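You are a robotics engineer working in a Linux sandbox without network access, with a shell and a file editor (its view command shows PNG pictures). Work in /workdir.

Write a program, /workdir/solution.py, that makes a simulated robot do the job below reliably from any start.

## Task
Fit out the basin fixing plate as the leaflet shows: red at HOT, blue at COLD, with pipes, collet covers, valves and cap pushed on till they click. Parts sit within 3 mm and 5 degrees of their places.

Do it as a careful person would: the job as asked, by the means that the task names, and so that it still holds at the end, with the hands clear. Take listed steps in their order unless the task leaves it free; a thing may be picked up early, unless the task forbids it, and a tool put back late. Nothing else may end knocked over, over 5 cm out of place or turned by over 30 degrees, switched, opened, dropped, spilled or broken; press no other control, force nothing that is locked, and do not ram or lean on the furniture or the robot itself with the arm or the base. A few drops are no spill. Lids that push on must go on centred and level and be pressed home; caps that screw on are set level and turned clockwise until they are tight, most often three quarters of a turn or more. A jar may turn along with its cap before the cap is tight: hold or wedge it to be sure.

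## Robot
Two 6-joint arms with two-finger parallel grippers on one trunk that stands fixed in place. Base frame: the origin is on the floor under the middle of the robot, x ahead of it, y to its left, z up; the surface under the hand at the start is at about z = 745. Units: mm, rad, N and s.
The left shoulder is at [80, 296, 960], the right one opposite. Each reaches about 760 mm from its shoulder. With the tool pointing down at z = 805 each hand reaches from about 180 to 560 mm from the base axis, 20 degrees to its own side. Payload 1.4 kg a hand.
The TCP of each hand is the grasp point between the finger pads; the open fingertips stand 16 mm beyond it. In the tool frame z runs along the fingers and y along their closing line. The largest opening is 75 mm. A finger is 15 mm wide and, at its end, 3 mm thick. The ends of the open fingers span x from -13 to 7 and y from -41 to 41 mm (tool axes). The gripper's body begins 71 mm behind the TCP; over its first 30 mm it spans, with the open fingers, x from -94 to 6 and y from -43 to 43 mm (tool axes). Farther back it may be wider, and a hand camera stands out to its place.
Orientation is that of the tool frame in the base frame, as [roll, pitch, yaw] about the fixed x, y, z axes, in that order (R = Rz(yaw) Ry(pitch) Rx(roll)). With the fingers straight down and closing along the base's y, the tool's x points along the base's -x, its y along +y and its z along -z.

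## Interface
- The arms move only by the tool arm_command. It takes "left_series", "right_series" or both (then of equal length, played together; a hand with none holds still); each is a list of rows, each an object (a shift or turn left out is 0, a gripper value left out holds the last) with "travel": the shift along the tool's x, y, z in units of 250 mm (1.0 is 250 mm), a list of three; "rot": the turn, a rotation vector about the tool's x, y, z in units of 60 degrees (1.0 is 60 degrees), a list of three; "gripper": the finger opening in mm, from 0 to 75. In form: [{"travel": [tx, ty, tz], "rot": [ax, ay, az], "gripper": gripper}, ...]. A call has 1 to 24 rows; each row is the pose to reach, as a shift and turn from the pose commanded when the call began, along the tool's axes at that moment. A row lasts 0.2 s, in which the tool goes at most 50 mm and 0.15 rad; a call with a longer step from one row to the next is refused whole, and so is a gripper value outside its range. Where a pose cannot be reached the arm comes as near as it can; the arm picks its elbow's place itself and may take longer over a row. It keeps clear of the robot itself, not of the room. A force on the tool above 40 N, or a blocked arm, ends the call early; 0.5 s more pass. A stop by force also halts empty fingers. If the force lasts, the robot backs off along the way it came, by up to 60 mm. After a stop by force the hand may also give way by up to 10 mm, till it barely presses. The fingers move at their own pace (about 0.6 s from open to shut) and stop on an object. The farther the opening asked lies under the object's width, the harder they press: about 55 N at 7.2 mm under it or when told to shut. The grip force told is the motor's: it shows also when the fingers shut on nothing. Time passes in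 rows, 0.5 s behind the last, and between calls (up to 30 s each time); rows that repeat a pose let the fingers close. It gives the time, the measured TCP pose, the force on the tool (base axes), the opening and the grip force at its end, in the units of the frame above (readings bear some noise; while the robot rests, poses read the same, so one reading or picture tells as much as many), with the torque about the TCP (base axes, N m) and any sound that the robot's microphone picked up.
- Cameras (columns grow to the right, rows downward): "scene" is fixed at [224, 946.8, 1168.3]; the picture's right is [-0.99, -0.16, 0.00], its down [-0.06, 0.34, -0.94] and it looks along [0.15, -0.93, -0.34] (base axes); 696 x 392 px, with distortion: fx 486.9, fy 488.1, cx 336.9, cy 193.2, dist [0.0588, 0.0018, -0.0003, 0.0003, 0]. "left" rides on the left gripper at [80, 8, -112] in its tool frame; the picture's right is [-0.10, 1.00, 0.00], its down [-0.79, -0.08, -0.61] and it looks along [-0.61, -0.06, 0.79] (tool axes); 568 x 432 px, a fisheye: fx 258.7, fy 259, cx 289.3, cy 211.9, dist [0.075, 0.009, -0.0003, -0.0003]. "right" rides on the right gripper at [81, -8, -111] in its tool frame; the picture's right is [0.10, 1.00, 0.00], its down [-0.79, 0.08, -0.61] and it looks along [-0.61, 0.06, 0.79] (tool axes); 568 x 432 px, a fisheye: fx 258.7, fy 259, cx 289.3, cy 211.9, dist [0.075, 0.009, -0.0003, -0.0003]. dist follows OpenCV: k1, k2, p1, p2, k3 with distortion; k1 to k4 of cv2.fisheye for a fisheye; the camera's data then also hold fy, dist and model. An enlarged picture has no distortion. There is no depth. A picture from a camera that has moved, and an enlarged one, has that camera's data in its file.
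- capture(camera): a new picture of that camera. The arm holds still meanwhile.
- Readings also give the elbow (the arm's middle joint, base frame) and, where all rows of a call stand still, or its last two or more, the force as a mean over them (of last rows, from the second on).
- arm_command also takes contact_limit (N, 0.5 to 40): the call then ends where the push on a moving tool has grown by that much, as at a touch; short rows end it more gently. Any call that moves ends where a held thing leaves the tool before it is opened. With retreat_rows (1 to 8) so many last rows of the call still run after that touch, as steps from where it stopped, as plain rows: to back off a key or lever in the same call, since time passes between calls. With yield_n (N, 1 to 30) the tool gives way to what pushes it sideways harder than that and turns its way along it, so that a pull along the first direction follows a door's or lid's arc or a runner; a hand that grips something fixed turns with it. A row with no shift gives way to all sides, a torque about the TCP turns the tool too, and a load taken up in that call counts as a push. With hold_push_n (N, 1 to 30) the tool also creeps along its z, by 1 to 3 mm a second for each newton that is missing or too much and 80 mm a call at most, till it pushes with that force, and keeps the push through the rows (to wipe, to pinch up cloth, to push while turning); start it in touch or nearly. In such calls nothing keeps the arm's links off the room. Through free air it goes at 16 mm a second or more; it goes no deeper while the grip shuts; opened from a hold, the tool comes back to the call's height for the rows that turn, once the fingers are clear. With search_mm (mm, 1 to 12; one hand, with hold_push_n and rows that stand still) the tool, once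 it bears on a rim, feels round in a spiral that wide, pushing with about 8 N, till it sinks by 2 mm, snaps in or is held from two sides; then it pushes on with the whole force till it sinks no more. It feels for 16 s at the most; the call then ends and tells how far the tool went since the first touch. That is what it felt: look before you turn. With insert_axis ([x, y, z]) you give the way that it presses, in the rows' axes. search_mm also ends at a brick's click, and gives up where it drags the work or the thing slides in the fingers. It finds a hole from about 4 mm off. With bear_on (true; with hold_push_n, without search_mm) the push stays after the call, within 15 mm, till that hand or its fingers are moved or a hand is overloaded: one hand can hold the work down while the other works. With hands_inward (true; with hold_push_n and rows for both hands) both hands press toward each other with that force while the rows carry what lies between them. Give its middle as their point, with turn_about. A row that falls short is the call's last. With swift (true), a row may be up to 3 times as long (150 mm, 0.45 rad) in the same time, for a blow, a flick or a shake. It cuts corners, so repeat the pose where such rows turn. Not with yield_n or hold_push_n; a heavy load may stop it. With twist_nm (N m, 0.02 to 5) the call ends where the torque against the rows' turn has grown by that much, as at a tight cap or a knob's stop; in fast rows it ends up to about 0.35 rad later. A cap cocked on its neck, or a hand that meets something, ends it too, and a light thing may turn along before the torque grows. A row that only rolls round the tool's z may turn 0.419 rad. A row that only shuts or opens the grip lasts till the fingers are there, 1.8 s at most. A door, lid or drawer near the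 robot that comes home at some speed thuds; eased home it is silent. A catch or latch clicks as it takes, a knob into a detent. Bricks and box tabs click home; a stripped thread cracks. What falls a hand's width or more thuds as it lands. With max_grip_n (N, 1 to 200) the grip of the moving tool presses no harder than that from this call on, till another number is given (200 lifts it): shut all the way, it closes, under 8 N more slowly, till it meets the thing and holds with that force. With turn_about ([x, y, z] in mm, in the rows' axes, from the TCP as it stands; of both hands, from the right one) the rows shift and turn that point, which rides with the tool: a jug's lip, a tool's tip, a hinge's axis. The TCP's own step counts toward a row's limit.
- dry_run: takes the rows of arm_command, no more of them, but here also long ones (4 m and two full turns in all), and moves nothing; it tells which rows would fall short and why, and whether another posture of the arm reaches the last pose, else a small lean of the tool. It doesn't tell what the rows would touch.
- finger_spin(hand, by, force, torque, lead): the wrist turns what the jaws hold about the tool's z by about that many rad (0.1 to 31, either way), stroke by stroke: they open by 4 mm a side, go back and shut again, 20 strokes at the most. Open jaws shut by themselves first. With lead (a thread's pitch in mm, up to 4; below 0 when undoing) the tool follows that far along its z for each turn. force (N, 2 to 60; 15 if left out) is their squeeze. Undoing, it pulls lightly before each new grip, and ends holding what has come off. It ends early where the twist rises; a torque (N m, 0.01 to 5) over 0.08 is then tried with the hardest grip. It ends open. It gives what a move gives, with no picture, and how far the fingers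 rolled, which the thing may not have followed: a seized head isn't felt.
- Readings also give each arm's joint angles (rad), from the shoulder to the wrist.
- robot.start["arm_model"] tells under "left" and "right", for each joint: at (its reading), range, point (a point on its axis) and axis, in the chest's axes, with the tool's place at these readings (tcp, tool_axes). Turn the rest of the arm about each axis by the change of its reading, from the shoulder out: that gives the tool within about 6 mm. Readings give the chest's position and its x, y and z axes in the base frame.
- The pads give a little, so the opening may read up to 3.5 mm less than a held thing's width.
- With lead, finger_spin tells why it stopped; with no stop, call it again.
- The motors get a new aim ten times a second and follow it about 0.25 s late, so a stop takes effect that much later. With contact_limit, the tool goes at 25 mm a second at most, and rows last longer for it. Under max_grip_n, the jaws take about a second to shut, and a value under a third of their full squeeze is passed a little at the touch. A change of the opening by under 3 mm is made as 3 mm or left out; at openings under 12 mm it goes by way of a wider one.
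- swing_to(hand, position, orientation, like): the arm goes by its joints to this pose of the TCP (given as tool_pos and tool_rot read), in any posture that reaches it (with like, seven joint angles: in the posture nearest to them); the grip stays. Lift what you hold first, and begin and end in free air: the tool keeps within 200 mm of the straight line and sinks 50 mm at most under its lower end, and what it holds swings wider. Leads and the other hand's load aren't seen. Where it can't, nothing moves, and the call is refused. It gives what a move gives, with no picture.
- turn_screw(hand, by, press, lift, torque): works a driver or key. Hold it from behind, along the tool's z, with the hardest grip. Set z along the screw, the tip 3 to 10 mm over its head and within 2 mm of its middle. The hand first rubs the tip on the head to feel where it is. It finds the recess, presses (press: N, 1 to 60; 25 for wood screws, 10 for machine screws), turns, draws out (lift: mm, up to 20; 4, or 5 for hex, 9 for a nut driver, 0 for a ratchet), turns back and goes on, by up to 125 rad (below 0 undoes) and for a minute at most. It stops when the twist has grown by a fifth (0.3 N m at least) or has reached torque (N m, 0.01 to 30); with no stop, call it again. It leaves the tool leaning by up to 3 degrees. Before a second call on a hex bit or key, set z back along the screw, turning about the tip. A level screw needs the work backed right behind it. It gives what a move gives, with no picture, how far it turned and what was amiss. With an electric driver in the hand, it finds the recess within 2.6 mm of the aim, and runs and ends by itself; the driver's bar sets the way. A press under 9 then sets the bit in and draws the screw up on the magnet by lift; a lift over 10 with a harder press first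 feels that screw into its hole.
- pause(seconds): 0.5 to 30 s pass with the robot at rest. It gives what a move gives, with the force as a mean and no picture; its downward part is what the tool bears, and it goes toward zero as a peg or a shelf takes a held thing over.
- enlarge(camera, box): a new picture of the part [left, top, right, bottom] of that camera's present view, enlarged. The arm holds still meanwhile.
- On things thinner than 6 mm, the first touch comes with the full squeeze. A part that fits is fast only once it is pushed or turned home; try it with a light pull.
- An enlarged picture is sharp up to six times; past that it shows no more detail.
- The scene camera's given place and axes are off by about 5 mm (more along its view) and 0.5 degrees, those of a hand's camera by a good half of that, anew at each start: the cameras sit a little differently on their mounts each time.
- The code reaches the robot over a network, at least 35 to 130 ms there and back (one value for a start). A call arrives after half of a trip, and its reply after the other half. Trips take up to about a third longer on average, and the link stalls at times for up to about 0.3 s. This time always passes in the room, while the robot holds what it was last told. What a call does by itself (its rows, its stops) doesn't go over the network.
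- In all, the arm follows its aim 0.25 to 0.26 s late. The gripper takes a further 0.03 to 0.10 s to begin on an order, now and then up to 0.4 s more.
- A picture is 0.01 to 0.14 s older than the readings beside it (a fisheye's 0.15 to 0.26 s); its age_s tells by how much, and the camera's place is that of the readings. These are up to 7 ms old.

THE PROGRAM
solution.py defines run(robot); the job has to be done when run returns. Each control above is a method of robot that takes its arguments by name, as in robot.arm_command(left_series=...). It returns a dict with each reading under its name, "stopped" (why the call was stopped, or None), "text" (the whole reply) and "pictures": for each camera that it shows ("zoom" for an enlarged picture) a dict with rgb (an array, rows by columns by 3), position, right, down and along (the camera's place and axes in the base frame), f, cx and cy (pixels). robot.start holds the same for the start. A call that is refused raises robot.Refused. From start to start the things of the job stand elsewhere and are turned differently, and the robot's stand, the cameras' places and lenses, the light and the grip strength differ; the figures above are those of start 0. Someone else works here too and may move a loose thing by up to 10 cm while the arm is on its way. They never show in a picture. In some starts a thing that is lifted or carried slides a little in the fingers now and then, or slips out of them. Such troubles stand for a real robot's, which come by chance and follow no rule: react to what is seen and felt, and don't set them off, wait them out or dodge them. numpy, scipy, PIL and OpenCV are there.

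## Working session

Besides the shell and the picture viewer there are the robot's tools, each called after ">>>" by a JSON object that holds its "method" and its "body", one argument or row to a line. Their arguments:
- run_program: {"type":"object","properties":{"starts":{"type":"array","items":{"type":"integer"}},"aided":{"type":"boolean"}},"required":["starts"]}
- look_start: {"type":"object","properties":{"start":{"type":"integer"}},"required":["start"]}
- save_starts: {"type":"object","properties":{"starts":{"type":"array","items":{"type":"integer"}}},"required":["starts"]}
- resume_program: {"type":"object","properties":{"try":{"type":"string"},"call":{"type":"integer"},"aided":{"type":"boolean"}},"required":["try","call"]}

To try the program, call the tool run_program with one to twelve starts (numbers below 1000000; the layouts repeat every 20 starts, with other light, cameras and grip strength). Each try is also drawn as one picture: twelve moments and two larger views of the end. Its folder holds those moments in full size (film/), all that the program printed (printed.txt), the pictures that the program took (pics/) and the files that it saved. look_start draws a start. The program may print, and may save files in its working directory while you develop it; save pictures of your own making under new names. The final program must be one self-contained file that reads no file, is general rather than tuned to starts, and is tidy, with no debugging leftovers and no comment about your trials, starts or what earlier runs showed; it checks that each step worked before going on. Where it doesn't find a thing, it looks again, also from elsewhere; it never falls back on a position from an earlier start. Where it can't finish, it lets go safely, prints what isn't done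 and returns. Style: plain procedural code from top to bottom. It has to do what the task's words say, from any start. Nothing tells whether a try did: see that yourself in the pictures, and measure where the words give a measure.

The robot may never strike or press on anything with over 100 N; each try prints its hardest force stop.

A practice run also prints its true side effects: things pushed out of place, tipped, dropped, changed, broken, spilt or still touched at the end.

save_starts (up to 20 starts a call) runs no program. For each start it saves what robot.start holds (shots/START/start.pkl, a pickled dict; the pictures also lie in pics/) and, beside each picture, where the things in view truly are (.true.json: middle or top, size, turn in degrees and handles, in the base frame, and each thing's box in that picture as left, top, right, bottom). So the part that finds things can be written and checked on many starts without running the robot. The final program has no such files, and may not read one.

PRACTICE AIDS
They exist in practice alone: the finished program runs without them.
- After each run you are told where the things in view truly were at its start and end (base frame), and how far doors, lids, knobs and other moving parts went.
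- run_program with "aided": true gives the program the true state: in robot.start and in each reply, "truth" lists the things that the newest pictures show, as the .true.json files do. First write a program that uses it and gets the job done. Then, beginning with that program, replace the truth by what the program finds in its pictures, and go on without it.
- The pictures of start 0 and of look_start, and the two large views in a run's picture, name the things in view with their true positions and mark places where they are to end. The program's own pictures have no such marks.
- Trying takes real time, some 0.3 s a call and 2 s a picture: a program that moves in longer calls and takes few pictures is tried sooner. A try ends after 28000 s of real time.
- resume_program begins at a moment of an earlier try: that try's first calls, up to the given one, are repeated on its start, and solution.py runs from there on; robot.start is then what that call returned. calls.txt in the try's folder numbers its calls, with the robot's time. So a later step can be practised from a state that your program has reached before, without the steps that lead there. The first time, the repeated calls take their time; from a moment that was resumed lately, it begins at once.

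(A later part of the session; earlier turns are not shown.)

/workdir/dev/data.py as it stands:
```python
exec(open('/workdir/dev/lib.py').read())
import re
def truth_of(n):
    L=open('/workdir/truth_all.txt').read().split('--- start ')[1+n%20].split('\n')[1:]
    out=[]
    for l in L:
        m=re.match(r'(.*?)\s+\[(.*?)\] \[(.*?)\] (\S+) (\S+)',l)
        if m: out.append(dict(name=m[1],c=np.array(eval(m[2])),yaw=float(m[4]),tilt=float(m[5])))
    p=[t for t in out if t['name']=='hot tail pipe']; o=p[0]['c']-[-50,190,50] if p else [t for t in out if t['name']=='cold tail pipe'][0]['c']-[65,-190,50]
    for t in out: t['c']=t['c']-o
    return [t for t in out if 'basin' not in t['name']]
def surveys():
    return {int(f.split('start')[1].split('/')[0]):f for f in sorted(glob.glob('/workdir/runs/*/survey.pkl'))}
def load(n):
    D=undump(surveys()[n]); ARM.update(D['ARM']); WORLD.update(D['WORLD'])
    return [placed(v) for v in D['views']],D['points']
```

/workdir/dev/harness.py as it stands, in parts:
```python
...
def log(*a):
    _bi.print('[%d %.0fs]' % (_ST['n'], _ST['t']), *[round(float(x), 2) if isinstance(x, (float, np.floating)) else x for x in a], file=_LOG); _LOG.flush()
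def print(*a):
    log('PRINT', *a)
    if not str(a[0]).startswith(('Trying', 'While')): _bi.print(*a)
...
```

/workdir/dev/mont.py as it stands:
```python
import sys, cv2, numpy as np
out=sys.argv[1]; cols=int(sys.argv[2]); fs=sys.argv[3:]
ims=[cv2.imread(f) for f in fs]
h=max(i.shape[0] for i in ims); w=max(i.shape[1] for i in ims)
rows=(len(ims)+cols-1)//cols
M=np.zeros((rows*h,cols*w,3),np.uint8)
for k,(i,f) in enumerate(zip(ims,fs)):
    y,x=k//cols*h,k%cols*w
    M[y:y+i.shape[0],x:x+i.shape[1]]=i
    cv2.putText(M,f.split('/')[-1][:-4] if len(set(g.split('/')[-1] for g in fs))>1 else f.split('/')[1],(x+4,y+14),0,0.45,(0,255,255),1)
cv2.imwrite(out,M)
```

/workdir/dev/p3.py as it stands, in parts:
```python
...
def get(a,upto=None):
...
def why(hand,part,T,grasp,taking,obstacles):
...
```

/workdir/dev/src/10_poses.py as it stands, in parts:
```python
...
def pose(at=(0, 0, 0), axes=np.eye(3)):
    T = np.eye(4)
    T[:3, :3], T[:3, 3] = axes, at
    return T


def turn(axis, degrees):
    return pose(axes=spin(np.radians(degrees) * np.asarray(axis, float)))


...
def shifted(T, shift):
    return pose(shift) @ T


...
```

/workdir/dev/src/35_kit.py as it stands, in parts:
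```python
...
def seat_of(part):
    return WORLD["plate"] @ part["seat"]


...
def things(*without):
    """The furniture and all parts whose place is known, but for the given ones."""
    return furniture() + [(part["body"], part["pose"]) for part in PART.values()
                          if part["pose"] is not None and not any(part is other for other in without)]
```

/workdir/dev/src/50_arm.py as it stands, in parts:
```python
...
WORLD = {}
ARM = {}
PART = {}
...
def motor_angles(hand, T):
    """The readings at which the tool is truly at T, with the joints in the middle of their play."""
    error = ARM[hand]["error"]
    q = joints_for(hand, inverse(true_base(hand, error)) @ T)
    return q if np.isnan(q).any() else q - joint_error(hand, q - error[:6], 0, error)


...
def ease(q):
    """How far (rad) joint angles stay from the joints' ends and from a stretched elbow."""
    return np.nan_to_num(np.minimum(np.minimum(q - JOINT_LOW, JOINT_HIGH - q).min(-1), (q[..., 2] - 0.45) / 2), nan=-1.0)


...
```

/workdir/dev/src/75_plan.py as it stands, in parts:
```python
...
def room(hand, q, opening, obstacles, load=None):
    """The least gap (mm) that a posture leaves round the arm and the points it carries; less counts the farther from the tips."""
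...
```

```bash
cd /workdir; cat > dev/lg.sh <<'E'
#!/bin/bash
# dev/lg.sh RUN from to
awk -v a=${2:-0} -v b=${3:-99999} '{ if (match($0,/^\[[0-9]+/)) n=substr($0,2,RLENGTH-1)+0; if (n>=a && n<=b) print }' /workdir/runs/$1/log.txt | grep -v "variants\|spot \|found \|settle [0-9]\|travel " | cut -c1-${W:-200}
E
chmod +x dev/lg.sh; for s in 0 21 23 24; do echo "-- $s"; grep "plan\|====\|PRINT\|>>" runs/021_start$s/log.txt | grep -v "heard: snap" | cut -c1-220; done
```

```text
-- 0
[49 104s] plan red pipe 3.87 [('left', 23, 'seat')] spots 2
[81 197s] ==== red pipe True
[81 197s] plan blue pipe 4.58 [('right', 30, 'seat')] spots 2
[122 273s] ==== blue pipe True
[122 273s] plan red collet cover 6.2 [('left', 45, 'seat')] spots 31
[152 342s] ==== red collet cover True
[152 342s] plan blue collet cover 4.94 [('right', 30, 'seat')] spots 37
[181 407s] ==== blue collet cover True
[181 407s] plan waste pipe 11.67 [('right', 128, ([-250, -189, 4], 90)), ('left', -38, 'seat')] spots 301
[203 454s] plan waste pipe 5.67 [('left', -38, 'seat')] spots 301
[218 498s] plan waste pipe 5.92 [('left', -45, 'seat')] spots 301
[249 566s] plan waste pipe 4.14 [('left', 30, 'seat')] spots 2
[268 603s] ==== waste pipe True
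[268 603s] handover plan 1.88 left [-39.  15.   6.] [0.9 0.3 0. ] [39. 30.  6.] [-1.   0.2  0. ] [-40.  -65.3 260.3  -1.1  -0. ] -89.51
[288 666s]    >> arm_command {} None ['heard: crash']
[419 910s]    >> arm_command {} stopped in row 6 (right hand): the arm was blocked (hand on something outside); the commanded pose is now the measured one ['stopped in row 6 (right hand): the arm was blocked (hand on som
[421 913s]    >> arm_command {} None ['right hand out of reach, approached as far as the arm can: row 2 (row 2: joint 4 at its end (1 is at the shoulder); short by 10.0 mm and 0.122 rad)']
[429 927s]    >> arm_command {} None ['right hand out of reach, approached as far as the arm can: row 6 (row 6: joint 4 at its end (1 is at the shoulder); short by 3.0 mm and 0.017 rad)']
[434 935s]    >> arm_command {} None ['right hand out of reach, approached as far as the arm can: row 2 (row 2: joint 4 at its end (1 is at the shoulder); short by 32.0 mm and 0.122 rad)']
[437 940s]    >> arm_command {} None ['right hand out of reach, approached as far as the arm can: row 2 (row 2: joint 4 at its end (1 is at the shoulder); short by 10.0 mm and 0.07 rad)']
[443 951s]    >> arm_command {} None ['right hand out of reach, approached as far as the arm can: row 1 (row 1: joint 4 at its end (1 is at the shoulder); short by 6.0 mm and 0.07 rad)']
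[453 968s]    >> arm_command {} stopped in row 3 (right hand): the force on the tool passed its limit at 40 N (the readings are from after the stop); the commanded pose is now the measured one ['stopped in row 3 (right h
[455 971s]    >> arm_command {} None ['right hand out of reach, approached as far as the arm can: row 1 (row 1: joint 4 at its end (1 is at the shoulder); short by 8.0 mm and 0.017 rad)']
[458 975s]    >> arm_command {} None ['right hand out of reach, approached as far as the arm can: row 1 (row 1: joint 4 at its end (1 is at the shoulder); short by 11.0 mm and 0.105 rad)']
[460 978s]    >> arm_command {} None ['right hand out of reach, approached as far as the arm can: row 1 (row 1: joint 4 at its end (1 is at the shoulder); short by 11.0 mm and 0.017 rad)']
[461 979s]    >> arm_command {} stopped in row 4 (right hand): the force on the tool passed its limit at 40 N (the readings are from after the stop); the commanded pose is now the measured one ['stopped in row 4 (right h
[465 986s]    >> arm_command {} None ['right hand out of reach, approached as far as the arm can: row 1 (row 1: joint 4 at its end (1 is at the shoulder); short by 14.0 mm and 0.087 rad)']
[487 1023s]    >> arm_command {} None ['right hand out of reach, approached as far as the arm can: row 2 (row 2: joint 4 at its end (1 is at the shoulder); short by 23.0 mm and 0.105 rad)']
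[487 1023s] PRINT Trying again: the patch does not go on.
[488 1024s] PRINT While clearing the right hand: a place is out of reach.
[489 1025s] PRINT While clearing the right hand: a place is out of reach.
[490 1026s] PRINT While clearing the right hand: a place is out of reach.
[491 1028s] PRINT Trying again: no way is free for the arm.
[491 1028s] PRINT While clearing the right hand: a place is out of reach.
[492 1029s] PRINT While clearing the right hand: a place is out of reach.
[493 1030s] PRINT While clearing the right hand: a place is out of reach.
[496 1042s]    >> arm_command {} None ['right hand out of reach, approached as far as the arm can: row 19 (row 19: joint 4 at its end (1 is at the shoulder); short by 10.0 mm and 0.052 rad)']
[496 1042s] PRINT Trying again: the arm was stopped on its way.
[496 1042s] PRINT While clearing the right hand: a place is out of reach.
[497 1043s]    >> arm_command {} None ['right hand out of reach, approached as far as the arm can: row 1 (row 1: joint 4 at its end (1 is at the shoulder); short by 24.0 mm and 0.0 rad)']
[497 1043s] PRINT While clearing the right hand: a place is out of reach.
[498 1044s]    >> arm_command {} None ['right hand out of reach, approached as far as the arm can: row 1 (row 1: joint 4 at its end (1 is at the shoulder); short by 24.0 mm and 0.0 rad)']
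[498 1044s] PRINT While clearing the right hand: a place is out of reach.
[499 1045s]    >> arm_command {} None ['right hand out of reach, approached as far as the arm can: row 1 (row 1: joint 4 at its end (1 is at the shoulder); short by 24.0 mm and 0.0 rad)']
[520 1102s]    >> arm_command {} None ['right hand out of reach, approached as far as the arm can: row 4 (row 4: joint 4 at its end (1 is at the shoulder); short by 10.0 mm and 0.07 rad)']
[520 1102s] PRINT Trying again: the arm was stopped on its way.
[520 1102s] PRINT While clearing the right hand: a place is out of reach.
[521 1103s]    >> arm_command {} None ['right hand out of reach, approached as far as the arm can: row 1 (row 1: joint 4 at its end (1 is at the shoulder); short by 24.0 mm and 0.0 rad)']
[521 1103s] PRINT While clearing the right hand: a place is out of reach.
[522 1104s]    >> arm_command {} None ['right hand out of reach, approached as far as the arm can: row 1 (row 1: joint 4 at its end (1 is at the shoulder); short by 25.0 mm and 0.0 rad)']
[522 1104s] PRINT While clearing the right hand: a place is out of reach.
[523 1105s]    >> arm_command {} None ['right hand out of reach, approached as far as the arm can: row 1 (row 1: joint 4 at its end (1 is at the shoulder); short by 24.0 mm and 0.0 rad)']
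[544 1163s]    >> arm_command {} None ['right hand out of reach, approached as far as the arm can: row 3 (row 3: joint 4 at its end (1 is at the shoulder); short by 3.0 mm and 0.017 rad)']
[544 1163s] PRINT Trying again: the arm was stopped on its way.
[544 1163s] PRINT While clearing the right hand: a place is out of reach.
[545 1164s]    >> arm_command {} None ['right hand out of reach, approached as far as the arm can: row 1 (row 1: joint 4 at its end (1 is at the shoulder); short by 24.0 mm and 0.0 rad)']
[545 1164s] PRINT While clearing the right hand: a place is out of reach.
[546 1165s]    >> arm_command {} None ['right hand out of reach, approached as far as the arm can: row 1 (row 1: joint 4 at its end (1 is at the shoulder); short by 24.0 mm and 0.0 rad)']
[546 1165s] PRINT While clearing the right hand: a place is out of reach.
[547 1166s]    >> arm_command {} None ['right hand out of reach, approached as far as the arm can: row 1 (row 1: joint 4 at its end (1 is at the shoulder); short by 24.0 mm and 0.0 rad)']
[547 1166s] ==== patch False
[547 1166s] PRINT gave up at patch
[547 1166s] PRINT While clearing the right hand: a place is out of reach.
[548 1167s]    >> arm_command {} None ['right hand out of reach, approached as far as the arm can: row 1 (row 1: joint 4 at its end (1 is at the shoulder); short by 24.0 mm and 0.0 rad)']
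[548 1167s] PRINT While clearing the right hand: a place is out of reach.
[549 1168s]    >> arm_command {} None ['right hand out of reach, approached as far as the arm can: row 1 (row 1: joint 4 at its end (1 is at the shoulder); short by 24.0 mm and 0.0 rad)']
[549 1168s] PRINT While clearing the right hand: a place is out of reach.
[550 1169s]    >> arm_command {} None ['right hand out of reach, approached as far as the arm can: row 1 (row 1: joint 4 at its end (1 is at the shoulder); short by 24.0 mm and 0.0 rad)']
-- 21
[49 100s] plan red pipe 3.87 [('left', 23, 'seat')] spots 2
[79 186s] ==== red pipe True
[79 186s] plan blue pipe 4.31 [('right', 30, 'seat')] spots 2
[114 250s] ==== blue pipe True
[114 250s] plan red collet cover 4.53 [('left', 23, 'seat')] spots 27
[150 324s] ==== red collet cover True
[150 324s] plan blue collet cover 4.87 [('right', 30, 'seat')] spots 28
[184 395s] ==== blue collet cover True
[184 395s] plan waste pipe 4.74 [('right', 38, 'seat')] spots 23
[212 446s] ==== waste pipe True
[212 446s] handover plan 2.0 left [-39. -30.   6.] [1.  0.2 0. ] [39. 30.  6.] [-1.   0.2  0. ] [-30.9 -63.6 256.3  -0.9  -0.2] -89.01
[231 506s]    >> arm_command {} None ['heard: crash']
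[428 852s] PRINT Trying again: the patch does not go on.
[429 852s] PRINT While clearing the right hand: a place is out of reach.
[430 853s] PRINT While clearing the right hand: a place is out of reach.
[431 855s] PRINT While clearing the right hand: a place is out of reach.
[456 923s]    >> arm_command {} None ['right hand out of reach, approached as far as the arm can: row 6 (row 6: joint 4 at its end (1 is at the shoulder); short by 5.0 mm and 0.017 rad)']
[456 923s] PRINT Trying again: the arm was stopped on its way.
[456 923s] PRINT While clearing the right hand: a place is out of reach.
[457 924s]    >> arm_command {} None ['right hand out of reach, approached as far as the arm can: row 1 (row 1: joint 4 at its end (1 is at the shoulder); short by 24.0 mm and 0.0 rad)']
[457 924s] PRINT While clearing the right hand: a place is out of reach.
[458 924s]    >> arm_command {} None ['right hand out of reach, approached as far as the arm can: row 1 (row 1: joint 4 at its end (1 is at the shoulder); short by 24.0 mm and 0.0 rad)']
[458 924s] PRINT While clearing the right hand: a place is out of reach.
[459 925s]    >> arm_command {} None ['right hand out of reach, approached as far as the arm can: row 1 (row 1: joint 4 at its end (1 is at the shoulder); short by 25.0 mm and 0.0 rad)']
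[480 981s]    >> arm_command {} None ['right hand out of reach, approached as far as the arm can: row 8 (row 8: joint 4 at its end (1 is at the shoulder); short by 7.0 mm and 0.035 rad)']
[480 981s] PRINT Trying again: the arm was stopped on its way.
[480 981s] PRINT While clearing the right hand: a place is out of reach.
[481 982s]    >> arm_command {} None ['right hand out of reach, approached as far as the arm can: row 1 (row 1: joint 4 at its end (1 is at the shoulder); short by 24.0 mm and 0.0 rad)']
[481 982s] PRINT While clearing the right hand: a place is out of reach.
[482 982s]    >> arm_command {} None ['right hand out of reach, approached as far as the arm can: row 1 (row 1: joint 4 at its end (1 is at the shoulder); short by 25.0 mm and 0.0 rad)']
[482 982s] PRINT While clearing the right hand: a place is out of reach.
[483 983s]    >> arm_command {} None ['right hand out of reach, approached as far as the arm can: row 1 (row 1: joint 4 at its end (1 is at the shoulder); short by 24.0 mm and 0.0 rad)']
[506 1041s]    >> arm_command {} None ['right hand out of reach, approached as far as the arm can: row 6 (row 6: joint 4 at its end (1 is at the shoulder); short by 7.0 mm and 0.035 rad)']
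[506 1041s] PRINT Trying again: the arm was stopped on its way.
[506 1041s] PRINT While clearing the right hand: a place is out of reach.
[507 1042s]    >> arm_command {} None ['right hand out of reach, approached as far as the arm can: row 1 (row 1: joint 4 at its end (1 is at the shoulder); short by 25.0 mm and 0.0 rad)']
[507 1042s] PRINT While clearing the right hand: a place is out of reach.
[508 1043s]    >> arm_command {} None ['right hand out of reach, approached as far as the arm can: row 1 (row 1: joint 4 at its end (1 is at the shoulder); short by 24.0 mm and 0.0 rad)']
[508 1043s] PRINT While clearing the right hand: a place is out of reach.
[509 1044s]    >> arm_command {} None ['right hand out of reach, approached as far as the arm can: row 1 (row 1: joint 4 at its end (1 is at the shoulder); short by 25.0 mm and 0.0 rad)']
[530 1098s]    >> arm_command {} None ['right hand out of reach, approached as far as the arm can: row 8 (row 8: joint 4 at its end (1 is at the shoulder); short by 23.0 mm and 0.105 rad)']
[530 1098s] PRINT Trying again: the arm was stopped on its way.
[530 1098s] PRINT While clearing the right hand: a place is out of reach.
[531 1098s]    >> arm_command {} None ['right hand out of reach, approached as far as the arm can: row 1 (row 1: joint 4 at its end (1 is at the shoulder); short by 26.0 mm and 0.0 rad)']
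[531 1098s] PRINT While clearing the right hand: a place is out of reach.
[532 1099s]    >> arm_command {} None ['right hand out of reach, approached as far as the arm can: row 1 (row 1: joint 4 at its end (1 is at the shoulder); short by 24.0 mm and 0.0 rad)']
[532 1099s] PRINT While clearing the right hand: a place is out of reach.
[533 1100s]    >> arm_command {} None ['right hand out of reach, approached as far as the arm can: row 1 (row 1: joint 4 at its end (1 is at the shoulder); short by 25.0 mm and 0.0 rad)']
[533 1100s] ==== patch False
[533 1100s] PRINT gave up at patch
[533 1100s] PRINT While clearing the right hand: a place is out of reach.
[534 1101s]    >> arm_command {} None ['right hand out of reach, approached as far as the arm can: row 1 (row 1: joint 4 at its end (1 is at the shoulder); short by 24.0 mm and 0.0 rad)']
[534 1101s] PRINT While clearing the right hand: a place is out of reach.
[535 1102s]    >> arm_command {} None ['right hand out of reach, approached as far as the arm can: row 1 (row 1: joint 4 at its end (1 is at the shoulder); short by 24.0 mm and 0.0 rad)']
[535 1102s] PRINT While clearing the right hand: a place is out of reach.
[536 1102s]    >> arm_command {} None ['right hand out of reach, approached as far as the arm can: row 1 (row 1: joint 4 at its end (1 is at the shoulder); short by 23.0 mm and 0.0 rad)']
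-- 23
[49 102s] plan red pipe 4.15 [('left', 23, 'seat')] spots 2
[78 190s] ==== red pipe True
[78 190s] plan blue pipe 4.23 [('right', 30, 'seat')] spots 2
[115 256s] ==== blue pipe True
[115 256s] plan red collet cover 5.27 [('right', 38, 'seat')] spots 28
[145 316s] plan red collet cover 5.22 [('right', 45, 'seat')] spots 28
[153 331s]    >> arm_command {} None ['heard: pop']
[186 386s] plan red collet cover 5.27 [('right', 45, 'seat')] spots 28
[189 391s] PRINT Trying again: no grip was found for the red collet cover.
[199 420s] PRINT Trying again: no grip was found for the red collet cover.
[201 432s] ==== red collet cover False
[201 432s] PRINT gave up at red collet cover
-- 24
[49 105s] plan red pipe 4.58 [('left', 38, 'seat')] spots 2
[89 210s] ==== red pipe True
[89 210s] plan blue pipe 4.69 [('right', 38, 'seat')] spots 2
[122 272s] ==== blue pipe True
[122 272s] plan red collet cover 8.53 [('right', 15, ([-309, -95, -12], 0)), ('left', 38, 'seat')] spots 37
[140 313s] plan red collet cover 5.13 [('left', 30, 'seat')] spots 37
[176 388s] ==== red collet cover True
[176 388s] plan blue collet cover 5.28 [('right', 38, 'seat')] spots 38
[208 456s] ==== blue collet cover True
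[208 456s] PRINT Trying again: no grip was found for the waste pipe.
[218 484s] PRINT Trying again: no grip was found for the waste pipe.
[228 512s] PRINT Trying again: no grip was found for the waste pipe.
[238 540s] PRINT Trying again: no grip was found for the waste pipe.
[248 568s] PRINT Trying again: no grip was found for the waste pipe.
[250 579s] ==== waste pipe False
[250 579s] PRINT gave up at waste pipe
```

```bash
cd /workdir; awk '/handover plan/{f=1} f' runs/021_start21/log.txt | head -40 | cut -c1-200; sed -n 226,236p runs/021_start21/calls.txt | cut -c1-160; ls runs/021_start21/v02[1-4]* runs/021_start21/film
```

```text
[212 446s] handover plan 2.0 left [-39. -30.   6.] [1.  0.2 0. ] [39. 30.  6.] [-1.   0.2  0. ] [-30.9 -63.6 256.3  -0.9  -0.2] -89.01
[212 446s]    travel right (0.15, 0) 7.11 [25.1 25.1]
[214 462s]    travel left (0, 0.15) 3.05 [25.1 17.1]
[218 472s]    variants [(324.7, 0.69)]
[218 472s]   confirm patch 0.69 0.51 [ 60.5 290.8  17.3  -0.6  -0.2] moved [1.6 0.6]
[219 474s]       settle 0 [ 0.  -0.1 -0.  -1.1  0.4  2.5]
[220 476s]       settle 0 [-0.   0.5  0.  -1.2  1.2 -3.2]
[221 478s]       settle 1 [-0.  -0.4 -0.3  0.2  0.3  0.8]
[221 478s]   at grasp [0.3 0.9 0.1] 0.52 [-2.9 -0.6  2.4]
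[223 482s]    gripped [ 62.1 290.   32.5  23.6   0.1] F [ 2.1 -1.1 -2.5] lag [ -8.1 -15.7   4.8  -1.9 -11.4 -13.8] w 12.2
[224 486s]    lifted [ 62.6 290.   81.5  23.8   0.1] F [ 5.2  0.  -7.1] lag [ -4.9 -37.   -0.5 -34.9  -6.8  -2.7] w 12.2
[224 486s]    travel left (0, 0) 3.17 [25.1 25.1]
[227 491s]   in hand [0.7, 0.7] shift [ 3.4 -0.2  6.3] turn [ 0.2 -0.3  0.8]
[227 491s]    travel right (0, 0) 6.4 [25.1 21.3]
[230 505s]       settle 0 [ 0.   0.1 -0.   0.5 -1.  -0.4]
[231 506s]    >> arm_command {} None ['heard: crash']
[231 506s]   second grip 13.1 [0.2 1.  1.3] [-5.9 -2.2  2.3]
[235 513s]    handed [-33.1 -70.2 255.9  -1.2  -0.3] F [-3.4 -1.7 -0.4] lag [  2.4   2.2 -13.  -21.6   4.3  -7.9] w 13.1
[235 513s]    travel left (0, 0) 7.11 [25.1 25.1]
[237 522s]    travel right (0, 0) 7.11 [25.1 25.1]
[240 533s]       settle 0 [-1.7  1.3  0.1 -2.4 -1.2 -9.5]
[241 535s]       settle 1 [-1.1  0.9 -0.  -1.1 -3.1 -7. ]
[242 536s]       settle 2 [-0.8  0.7 -0.  -0.7 -2.4 -4.4]
[243 538s]       settle 3 [-0.5  0.4  0.4 -0.4 -1.1 -3. ]
[244 539s]       settle 4 [-0.1  0.2  0.4 -0.1 -0.5  1.3]
[246 539s]   anchor 0.51 [-1.2  2.1 -0.3]
[246 539s]   in hand [0.37, 0.39] shift [ 1.  -0.6  0.3] turn [ 2.7  1.3 -1. ]
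[246 539s]   seat 0.53 [-1.3  2.4 -0.4 -0.  -0. ] moved [-0.1  0.2 -0. ]
[246 539s]       settle 0 [ 1.5  2.7  1.8 -1.3  3.2 -8.2]
[247 542s]       settle 1 [-0.4  0.2  0.6  0.4  2.1 -2.1]
[248 543s]       settle 2 [ 0.2 -0.5  0.2  0.5  1.2  1.2]
[249 545s]       settle 3 [-0.1 -0.3  0.1  0.1  0.5 -0.3]
[249 545s]   settled True [-0.1 -0.5  0.3]
[250 547s]   stroke 0 [-0.7 -1.7 -7.3]
[250 547s]    stroke [ -2.    0.6 115.3   1.    0.9] F [-3.3 -6.1  4.6] lag [  1.8  23.7 -11.4 -12.2  -0.4  -2. ] w 13.1
[251 550s]       settle 0 [ -3.8   3.2   0.7  -1.5  -4.2 -26.3]
[252 551s]       settle 1 [ -4.1   3.1   0.7  -1.4  -4.  -25.4]
[253 553s]       settle 2 [ -5.3   4.1  -2.1  -0.2  -3.8 -24.8]
[254 554s]       settle 3 [ -5.    3.4  -1.6  -0.5  -3.1 -24.3]
[255 556s]       settle 4 [ -4.5   4.6  -1.7  -0.1  -2.2 -24.6]
226 490.8 s enlarge
227 490.9 s enlarge
228 496.8 s arm_command
229 501.9 s arm_command
230 505.3 s arm_command
231 506.4 s arm_command
232 508.0 s arm_command
233 509.6 s arm_command
234 510.3 s arm_command
235 513.2 s arm_command
236 518.7 s arm_command
runs/021_start21/v0212_home_right.jpg
runs/021_start21/v0212_home_scene.jpg
runs/021_start21/v0218_confirm_left.jpg
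runs/021_start21/v0218_confirm_scene.jpg
runs/021_start21/v0227_inhand_left.jpg
runs/021_start21/v0227_inhand_scene.jpg
runs/021_start21/v0246_hover_right.jpg
runs/021_start21/v0246_hover_scene.jpg
runs/021_start21/v0246_inhand_right.jpg
runs/021_start21/v0246_inhand_scene.jpg

runs/021_start21/film:
00_0s.png
01_41s.png
02_67s.png
03_130s.png
04_194s.png
05_273s.png
06_340s.png
07_472s.png
08_655s.png
09_849s.png
10_945s.png
11_1102s.png
```

```bash
cd /workdir; rm -f /tmp/m.png; python3 dev/mont.py /tmp/m.png 3 runs/021_start21/v0218_confirm_left.jpg runs/021_start21/v0218_confirm_scene.jpg runs/021_start21/v0227_inhand_left.jpg runs/021_start21/v0227_inhand_scene.jpg runs/021_start21/v0246_inhand_right.jpg runs/021_start21/v0246_inhand_scene.jpg; python3 -c "
from PIL import Image; im=Image.open('/tmp/m.png'); print(im.size); im.thumbnail((1500,1000)); im.save('/tmp/m.png')"; awk '/handover plan/{f=1} f' runs/021_start0/log.txt | head -20 | cut -c1-200
```

```text
(2088, 1136)
[268 603s] handover plan 1.88 left [-39.  15.   6.] [0.9 0.3 0. ] [39. 30.  6.] [-1.   0.2  0. ] [-40.  -65.3 260.3  -1.1  -0. ] -89.51
[268 603s]    travel left (0.15, 0.3) 4.47 [22.  14.9]
[272 625s]    variants [(361.9, 0.67)]
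[272 625s]   confirm patch 0.67 0.54 [ 60.9 290.1  16.4  -0.4   0.3] moved [2.  0.5]
[273 628s]       settle 0 [-0.1  0.9 -0.1 -2.6  0.8 -3.8]
[274 630s]       settle 1 [-0.4 -0.1 -0.1 -0.9  0.2 -0.3]
[275 632s]       settle 0 [-0.2  0.6 -0.  -1.2  0.1 -2.8]
[276 634s]       settle 1 [-0.1  0.5  0.1 -1.   0.3 -2.2]
[277 635s]       settle 2 [-0.2  0.2 -0.2 -0.3 -0.4 -0.5]
[277 635s]   at grasp [-0.4 -0.6  0.2] 0.3 [-1.8 -0.5  4.7]
[279 640s]    gripped [ 61.3 288.3  32.6  23.7   0.1] F [ 3.2  0.1 -4.6] lag [ -2.  -17.    3.1  10.5  -6.1   1.9] w 12.2
[280 643s]    lifted [ 59.5 288.2  78.9  24.4   0.3] F [ 4.3  0.3 -6.5] lag [ -2.  -39.5   0.7 -38.8  -6.3   4.9] w 12.2
[280 643s]    travel left (0, 0.15) 4.77 [24.2 25.1]
[284 650s]   in hand [0.44, 0.44] shift [0.6 1.  3.4] turn [-0.1 -2.2 -0. ]
[284 650s]    travel right (0, 0) 7.11 [25.1 25.1]
[287 665s]       settle 0 [ 0.   0.7 -0.1  1.8 -0.7 -0.4]
[288 666s]    >> arm_command {} None ['heard: crash']
[288 666s]   second grip 13.2 [-1.   1.4  0.8] [-5.6 -1.8  1.5]
[292 673s]    handed [-41.  -70.3 259.   -2.2  -0.2] F [-3.  -1.1  0.4] lag [  2.1  -2.3 -13.2 -16.6   2.7  -7.7] w 13.0
[292 673s]    travel left (0, 0) 7.11 [22.9 25.1]
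```

View /tmp/m.png

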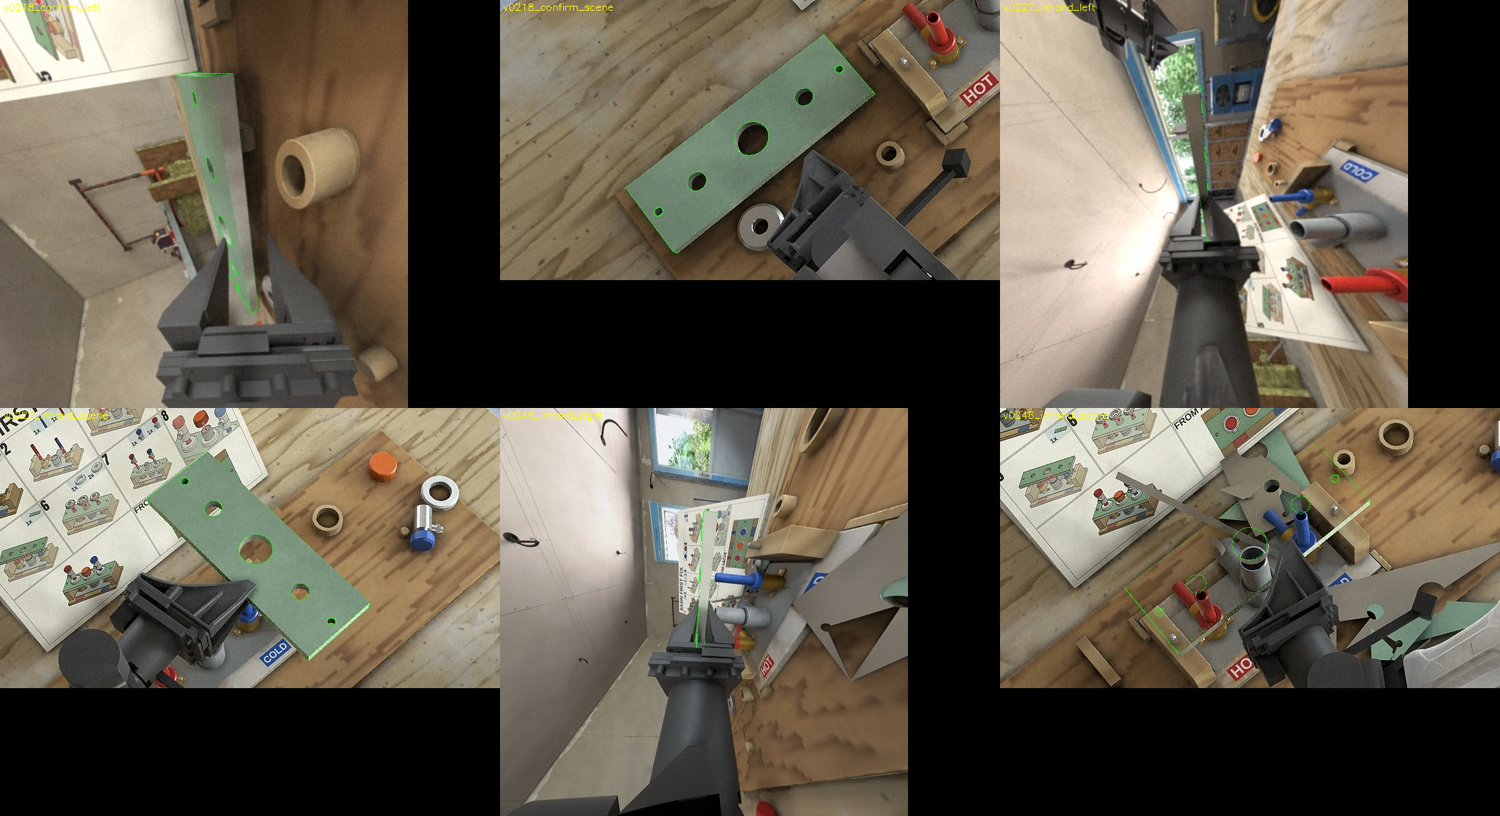

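```bash
cd /workdir; cat dev/p4.py; cat dev/p3.py; awk '{print}' truth_all.txt | head -5 | cut -c1-300
```

```text
import sys; sys.argv=sys.argv[:1]
exec(open('/workdir/dev/p3.py').read())
get('21','patch'); part=PART['patch']; part['pose']=pose((60,290,16.5))
for p in PART.values():
    if not p['fitted'] and p is not part: p['pose']=None
for h in ARM: ARM[h]['error']=ARM[h]['error']*0
WORLD['leaflet']=[]
par=[(a,s,r) for a in range(-75,76,15) for s in range(-50,51,10) for r in (90,-90)]
opts=np.array([pose((-39, a, 6)) @ turn(Z, s) @ turn(Y, 90) @ turn(Z, r) for a,s,r in par])
for px,py in ((530,120),(530,20),(530,-30),(580,120),(580,-30)):
    WORLD['base']=pose((-px,-py,-757)); print('== plate',px,py)
    for r in (90,-90):
        print(' roll',r,'  rows: along -75..75; cols slant -50..50;  seat | start')
        for a in range(-75,76,15):
            row=[[],[]]
            for s in range(-50,51,10):
                g=opts[par.index((a,s,r))]
                for k,(T,tk) in enumerate(((seat_of(part),False),(part['pose'],True))):
                    w=why('left',part,T,g,tk,things(part)); row[k].append('#' if w[0]=='ok' else '.' if w[1]=='ease' else w[1][0])
            print('   %4d'%a,''.join(row[0]),'|',''.join(row[1]))
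# planner diagnostics: python3 dev/p3.py state.pkl|N "part name"
import sys,pickle,os
exec(open('/workdir/dev/data.py').read()); os.chdir('/tmp'); exec(open('/workdir/dev/harness.py').read())
def get(a,upto=None):
    if a.endswith('.pkl'): load_state(pickle.load(open('/workdir/'+a,'rb')))
    else:
        D=pickle.load(open('/tmp/parts_%s.pkl'%a,'rb')); S=pickle.load(open('/workdir/runs/014_start0/state_red_pipe_49.pkl','rb'))
        WORLD.update(S['WORLD']); WORLD.update(D['WORLD']); list_parts()
        for h in SIDE: ARM[h]={**S['ARM'][h],**D['ARM'][h],'trail':TRAIL.copy(),'held':None}
        for k,p in D['PART'].items(): PART[k]['pose']=p['pose']
        for k,p in PART.items():
            if k==upto: break
            p.update(pose=seat_of(p),fitted=True)
def why(hand,part,T,grasp,taking,obstacles):
    at,opening=reach_pose(part,T,grasp),opening_for(part,taking); rise,sideways=rise_for(part,T),part['kind']=='patch'
    checks = [('at',at, opening, 0.7), ('at+3',shifted(at, 3 * Z), opening, 3.5 - 2 * sideways)]+[('back%d'%b,at @ pose(-b * Z), opening, 3.5 - 2 * sideways) for b in (15, 30, STAND_OFF)]+[('up%d'%u,shifted(tipped(T,grasp,1)@grasp if is_low_patch(part,T) else at, u * Z), WIDTH[part["kind"]], 3.5) for u in np.linspace(rise / 3, rise, 3)]
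    names=['plate','board','bench','plinth']+['leaflet']*len(WORLD['leaflet'])+[k for k,p in PART.items() if p is not part and p['pose'] is not None]+['itself']
    for tag,place,width,wanted in checks:
        q=motor_angles(hand,place)
        if not ease(q)>.04: return tag,'ease',q.round(2)
        for nm,o in zip(names,obstacles+([(part['body'],T)] if width==opening and not sideways else [])):
            g=room(hand,q,width,[o])-wanted
            if g<0: return tag,nm,round(float(g),1)
    return 'ok',
if __name__=='__main__' and len(sys.argv)>2:
    import collections
    get(sys.argv[1],sys.argv[2]); part=PART[sys.argv[2]]; opts=grasps(part['kind']); print(part['pose'].round(2)[:3], 'robot frame',apply(inverse(WORLD['base']),apply(part['pose'],part['body']['middle'])))
    lean=np.degrees(np.arccos(-opts[:,2,2].clip(-1,1)))
    for tag,T,taking in [('start',part['pose'],True),('seat',seat_of(part),False)]+[('seat180',seat_of(part)@turn(Z,180),False)]*(part['kind']=='patch'):
        c=grip_costs(part,T,opts); print(tag,np.isfinite(c).sum(1))
        for h,hand in enumerate(SIDE):
            C=collections.defaultdict(list)
            for g in np.flatnonzero(np.isfinite(c[h])):
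                w=why(hand,part,T,opts[g],taking,things(part)); C[w[:2]].append((int(round(lean[g])) if part['kind']!='patch' else int(g),*([w[2]] if len(w)>2 and w[1]!='ease' else [])))
            for k,v in C.items(): print('  ',hand,k,len(v),sorted(set(v),key=lambda x:-x[-1])[:10])
--- start 0
basin fixing plate     [530.0, 70.0, 798.0] [260.0, 140.0, 83.0] -90.0 0 slr 
basin tails board      [510.0, 70.0, 762.0] [880.0, 280.0, 34.0] -90.0 0 slr 
chrome pipe rose       [408.0, 193.0, 763.0] [50.0, 50.0, 12.0] -177.0 0 slr 
chrome pipe rose       [493.0, 310.0, 763.0] [50.0, 50.0, 12.0] -81.0 0 slr 
```

```bash
cd /workdir; grep "fixing plate" truth_all.txt | awk '{print $4,$5}' | sort | uniq -c; cat > dev/p5.py <<'E'
import sys; sys.argv=sys.argv[:1]
exec(open('/workdir/dev/p3.py').read())
get('21','patch'); part=PART['patch']; part['pose']=pose((60,290,16.5))
for p in PART.values():
    if not p['fitted'] and p is not part: p['pose']=None
for h in ARM: ARM[h]['error']=ARM[h]['error']*0
WORLD['leaflet']=[]
par=[(a,s,r) for a in range(-90,91,15) for s in range(-60,61,10) for r in (90,-90)]
opts=np.array([pose((-39, a, 6)) @ turn(Z, s) @ turn(Y, 90) @ turn(Z, r) for a,s,r in par])
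for px,py in ((530,120),(530,70),(530,20),(580,120),(580,70)):
    WORLD['base']=pose((-px,-py,-757)); print('== plate',px,py)
    res=[]
    for (a,s,r),g in zip(par,opts):
        w=why('left',part,part['pose'],g,True,things(part))
        q=motor_angles('left',seat_of(part)@g); q2=motor_angles('left',shifted(seat_of(part),60*Z)@g)
        if np.isnan(q).any(): continue
        gap=room('left',q,24,things(part))
        if gap>1: res.append((round(float(ease(q)),3),round(float(ease(q2)),3),a,s,r,w[0]=='ok' or w[:2],q.round(2).tolist()))
    for x in sorted(res,key=lambda x:-x[0])[:3]: print('  any',x)
    for x in sorted([x for x in res if x[5] is True],key=lambda x:-x[0])[:4]: print('  ok ',x)
E
python3 dev/p5.py
```

```text
      5 [530.0, -30.0,
      3 [530.0, 120.0,
      2 [530.0, 20.0,
      3 [530.0, 70.0,
      1 [580.0, 120.0,
      3 [580.0, 20.0,
== plate 530 120
  any (0.151, 0.26, -60, 20, 90, ('at', 'plate'), [0.86, 1.19, 1.75, -1.39, 2.78, -1.57])
  any (0.12, 0.12, 30, 40, 90, ('at', 'plate'), [0.72, 1.18, 1.77, -1.4, 2.99, -1.57])
  any (0.109, 0.222, -45, 20, 90, ('at', 'plate'), [0.84, 1.17, 1.81, -1.43, 2.76, -1.57])
  ok  (-0.188, -0.044, 30, 10, 90, True, [0.68, 1.1, 2.18, -1.72, 2.42, -1.57])
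  ok  (-0.219, -0.07, 45, 40, -90, True, [0.65, 1.1, 2.22, -1.75, 2.91, 1.57])
  ok  (-0.224, -0.075, 45, 10, 90, True, [0.65, 1.1, 2.22, -1.76, 2.39, -1.57])
  ok  (-0.251, -0.099, 15, 0, 90, True, [0.67, 1.09, 2.25, -1.79, 2.24, -1.57])
== plate 530 70
  any (0.258, 0.258, -60, 20, 90, ('at', 'plate'), [0.93, 1.26, 1.53, -1.24, 2.85, -1.57])
  any (0.253, 0.278, -45, 20, 90, ('at', 'plate'), [0.91, 1.24, 1.6, -1.28, 2.83, -1.57])
  any (0.208, 0.298, -30, 20, 90, ('at', 'plate'), [0.89, 1.21, 1.67, -1.33, 2.81, -1.57])
  ok  (-0.064, 0.067, 30, 10, 90, True, [0.78, 1.12, 2.04, -1.6, 2.52, -1.57])
  ok  (-0.097, 0.038, 45, 40, -90, True, [0.75, 1.11, 2.08, -1.63, 3.02, 1.57])
  ok  (-0.102, 0.033, 45, 10, 90, True, [0.75, 1.11, 2.08, -1.64, 2.5, -1.57])
  ok  (-0.125, 0.012, 15, 0, 90, True, [0.77, 1.11, 2.11, -1.66, 2.34, -1.57])
== plate 530 20
  any (0.343, 0.38, -60, 10, 90, ('at', 'plate'), [0.98, 1.28, 1.46, -1.19, 2.73, -1.57])
  any (0.294, 0.388, -45, 10, 90, ('at', 'board'), [0.97, 1.26, 1.54, -1.24, 2.71, -1.57])
  any (0.277, 0.373, -75, 0, 90, ('at', 'plate'), [0.99, 1.25, 1.56, -1.26, 2.55, -1.57])
  ok  (0.07, 0.187, 30, 10, 90, True, [0.86, 1.16, 1.86, -1.47, 2.61, -1.57])
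  ok  (0.029, 0.15, 45, 10, 90, True, [0.84, 1.14, 1.92, -1.51, 2.58, -1.57])
  ok  (0.009, 0.132, 15, 0, 90, True, [0.86, 1.14, 1.94, -1.53, 2.43, -1.57])
  ok  (0.002, 0.126, -45, 10, -90, True, [0.87, 1.13, 1.95, -1.53, 2.62, 1.57])
== plate 580 120
  any (0.279, 0.375, -60, 20, 90, ('at', 'plate'), [0.78, 1.25, 1.56, -1.26, 2.7, -1.57])
  any (0.239, 0.339, -45, 20, 90, ('at', 'plate'), [0.76, 1.23, 1.62, -1.3, 2.68, -1.57])
  any (0.215, 0.24, 60, 40, 90, ('at', 'plate'), [0.6, 1.22, 1.66, -1.32, 2.87, -1.57])
  ok  (-0.039, 0.089, 30, 10, 90, True, [0.6, 1.12, 2.0, -1.58, 2.34, -1.57])
  ok  (-0.065, 0.066, 45, 40, -90, True, [0.57, 1.12, 2.04, -1.6, 2.84, 1.57])
  ok  (-0.07, 0.062, 45, 10, 90, True, [0.57, 1.12, 2.04, -1.61, 2.31, -1.57])
  ok  (-0.098, 0.037, 15, 0, 90, True, [0.59, 1.11, 2.08, -1.63, 2.16, -1.57])
== plate 580 70
  any (0.356, 0.356, -45, 20, 90, ('at', 'plate'), [0.83, 1.31, 1.4, -1.15, 2.75, -1.57])
  any (0.336, 0.336, -60, 20, 90, ('at', 'plate'), [0.85, 1.34, 1.32, -1.11, 2.77, -1.57])
  any (0.336, 0.376, -30, 20, 90, ('at', 'plate'), [0.81, 1.28, 1.47, -1.2, 2.73, -1.57])
  ok  (0.071, 0.188, 30, 10, 90, True, [0.7, 1.16, 1.86, -1.46, 2.44, -1.57])
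  ok  (0.042, 0.161, 45, 40, -90, True, [0.67, 1.15, 1.9, -1.49, 2.94, 1.57])
  ok  (0.037, 0.157, 45, 10, 90, True, [0.67, 1.15, 1.91, -1.5, 2.41, -1.57])
  ok  (0.012, 0.134, 15, 0, 90, True, [0.69, 1.14, 1.94, -1.52, 2.26, -1.57])
```

```bash
cd /workdir; W=170 dev/lg.sh 021_start23 115 160
```

```text
[115 256s]   anchor 0.55 [-0.4  0.5  0.8]
[115 256s]   home? blue pipe 0.65 [ 1.   0.2  0.1 -0.7 -0.2] twist 15.1
[115 256s] ==== blue pipe True
[115 256s] plan red collet cover 5.27 [('right', 38, 'seat')] spots 28
[118 266s]   confirm red collet cover 0.7 0.98 [-147.  -313.9    0.1    0.4   -0.1] moved [1.9 0.4]
[121 272s]   at grasp [ 1.2 -0.3 -0.4] 0.34 [-3.9 -1.2  3.3]
[122 273s]    gripped [-146.2 -314.1   -0.4    0.     0. ] F [-3.4 -0.1  3.4] lag [  6.5   9.6 -11.5 -12.2   8.9 -11.2] w 28.9
[123 276s]    lifted [-145.4 -314.4   40.7   -0.3    0.1] F [ 0.2 -0.3 -3.5] lag [  5.1 -19.9 -19.   24.5   8.   -3.4] w 28.9
[131 291s]   anchor 0.55 [0.  0.7 0.4]
[131 291s]   in hand [0.59, 0.59] shift [ 2.8  0.7 -0.4] turn [-0.2 -0.4 -0.1]
[131 291s]   seat 0.47 [ 0.3 71.6 27.5  1.7  0. ] moved [ 2.5 -0.1 -0.4]
[134 296s]   settled True [-0.6 -0.3 -0.2]
[135 299s]   stroke 0 [-0.   0.1 -3.4]
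[135 299s]    stroke [  3.1  71.8 119.   -0.1   0.9] F [-1.3  0.1  2.7] lag [-1.8 32.4 -7.2 -1.8 -4.6 -2.6] w 28.9
[136 300s]    press 6 [  1.6  70.7 112.    0.5   1.3] F [0.8 1.4 4. ] lag [-2.4 40.1  8.  73.3 -6.4 -0.5] w 28.9
[137 302s]    eased [  2.9  71.6 112.7   0.4   1.2] F [-7.5 -5.7 -2.9] lag [-0.5  0.2 -1.1 -0.8  0.4 -1.9] w 28.9
[138 307s]    down [ 2.8 73.  50.8  1.3 -0.1] F [0.4 0.7 2.8] lag [ -8.3  24.2  11.  -15.  -11.2   9.9] w 28.9
[139 309s]    press 10 [ 1.  71.6 48.1  1.6  0.2] F [-4.8 -4.1  9.2] lag [ -2.5  78.2  24.2 115.5  -6.5   2.5] w 28.9
[140 310s]    >> arm_command {} None ['heard: snap']
[140 310s]    press 16 [-1.5 69.7 45.8  2.5  0.9] F [-3.7 -2.4 15.2] lag [ -2.3 113.7  63.  156.  -10.6   3.4] w 28.9
[141 312s]    eased [ 2.6 72.7 49.5  1.6  0.3] F [-5.3 -3.1  2.2] lag [-0.9  3.7 -2.4 13.1 -1.5 -3.6] w 28.9
[145 316s]   anchor 0.54 [-0.6  0.9  0.8]
[145 316s]   home? red collet cover 0.41 [ 5.   3.  -2.   3.   1.8] twist 44.9
[145 316s] plan red collet cover 5.22 [('right', 45, 'seat')] spots 28
[148 320s]   confirm red collet cover 0.38 1.0 [ 8.7 79.9 45.7  3.9  0.5] moved [8.  6.4]
[151 327s]   at grasp [-0.8  0.  -0.4] 0.14 [-5.4 -3.4 -0.2]
[152 328s]    gripped [ 8.6 80.  45.6  4.   0.5] F [-4.4 -4.   1.3] lag [  3.9  13.9 -12.5  16.9   6.6 -13.8] w 26.7
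[153 331s]    >> arm_command {} None ['heard: pop']
[153 331s]    lifted [ 8.2 80.1 87.7  4.   0.9] F [-0.3 -0.5 -2.1] lag [  0.9 -28.6  -8.4   3.1  -0.2  -0.9] w 26.7
[157 338s]   anchor 0.53 [-0.5 -0.   0.4]
[157 338s]   in hand [0.58, 0.58] shift [-9.3 -0.1  3.2] turn [-0.9 -8.2 -4.6]
[157 338s]   seat 0.5 [-0.3 70.8 27.5  1.8  0.1] moved [ 2.4 -0.1 -0.4]
```

```bash
cd /workdir; cat dev/vm.py; rm -f /tmp/m.png; python3 dev/mont.py /tmp/m.png 3 runs/021_start23/v0131_hover_right.jpg runs/021_start23/v0131_hover_scene.jpg runs/021_start23/v0145_home_right.jpg runs/021_start23/v0145_home_scene.jpg runs/021_start23/v0148_confirm_right.jpg runs/021_start23/v0148_confirm_scene.jpg; python3 -c "
from PIL import Image; im=Image.open('/tmp/m.png'); print(im.size); im.thumbnail((1600,1100)); im.save('/tmp/m.png')"
```

```text
import sys,glob,cv2,numpy as np
run=sys.argv[1];fs=sorted(glob.glob('/workdir/runs/'+run+'/v*.jpg'))
if len(sys.argv)>2: fs=[f for f in fs if any(k in f.split('/')[-1] for k in sys.argv[2].split(','))]
if len(sys.argv)>3: fs=eval('fs[%s]'%sys.argv[3])
S=int(sys.argv[4]) if len(sys.argv)>4 else 420;cols=min(len(fs),1700//S);M=np.zeros(((len(fs)+cols-1)//cols*S,cols*S,3),np.uint8)
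for k,f in enumerate(fs):
    i=cv2.imread(f);s=S/max(i.shape[:2]);i=cv2.resize(i,None,fx=s,fy=s,interpolation=cv2.INTER_AREA)[:S,:S];i=(255*(i/255.)**.8).astype(np.uint8)
    cv2.putText(i,f.split('/')[-1][1:-4],(3,14),0,.5,(0,255,255));M[k//cols*S:k//cols*S+i.shape[0],k%cols*S:k%cols*S+i.shape[1]]=i
cv2.imwrite('/tmp/m.png',M)
(2088, 1136)
```

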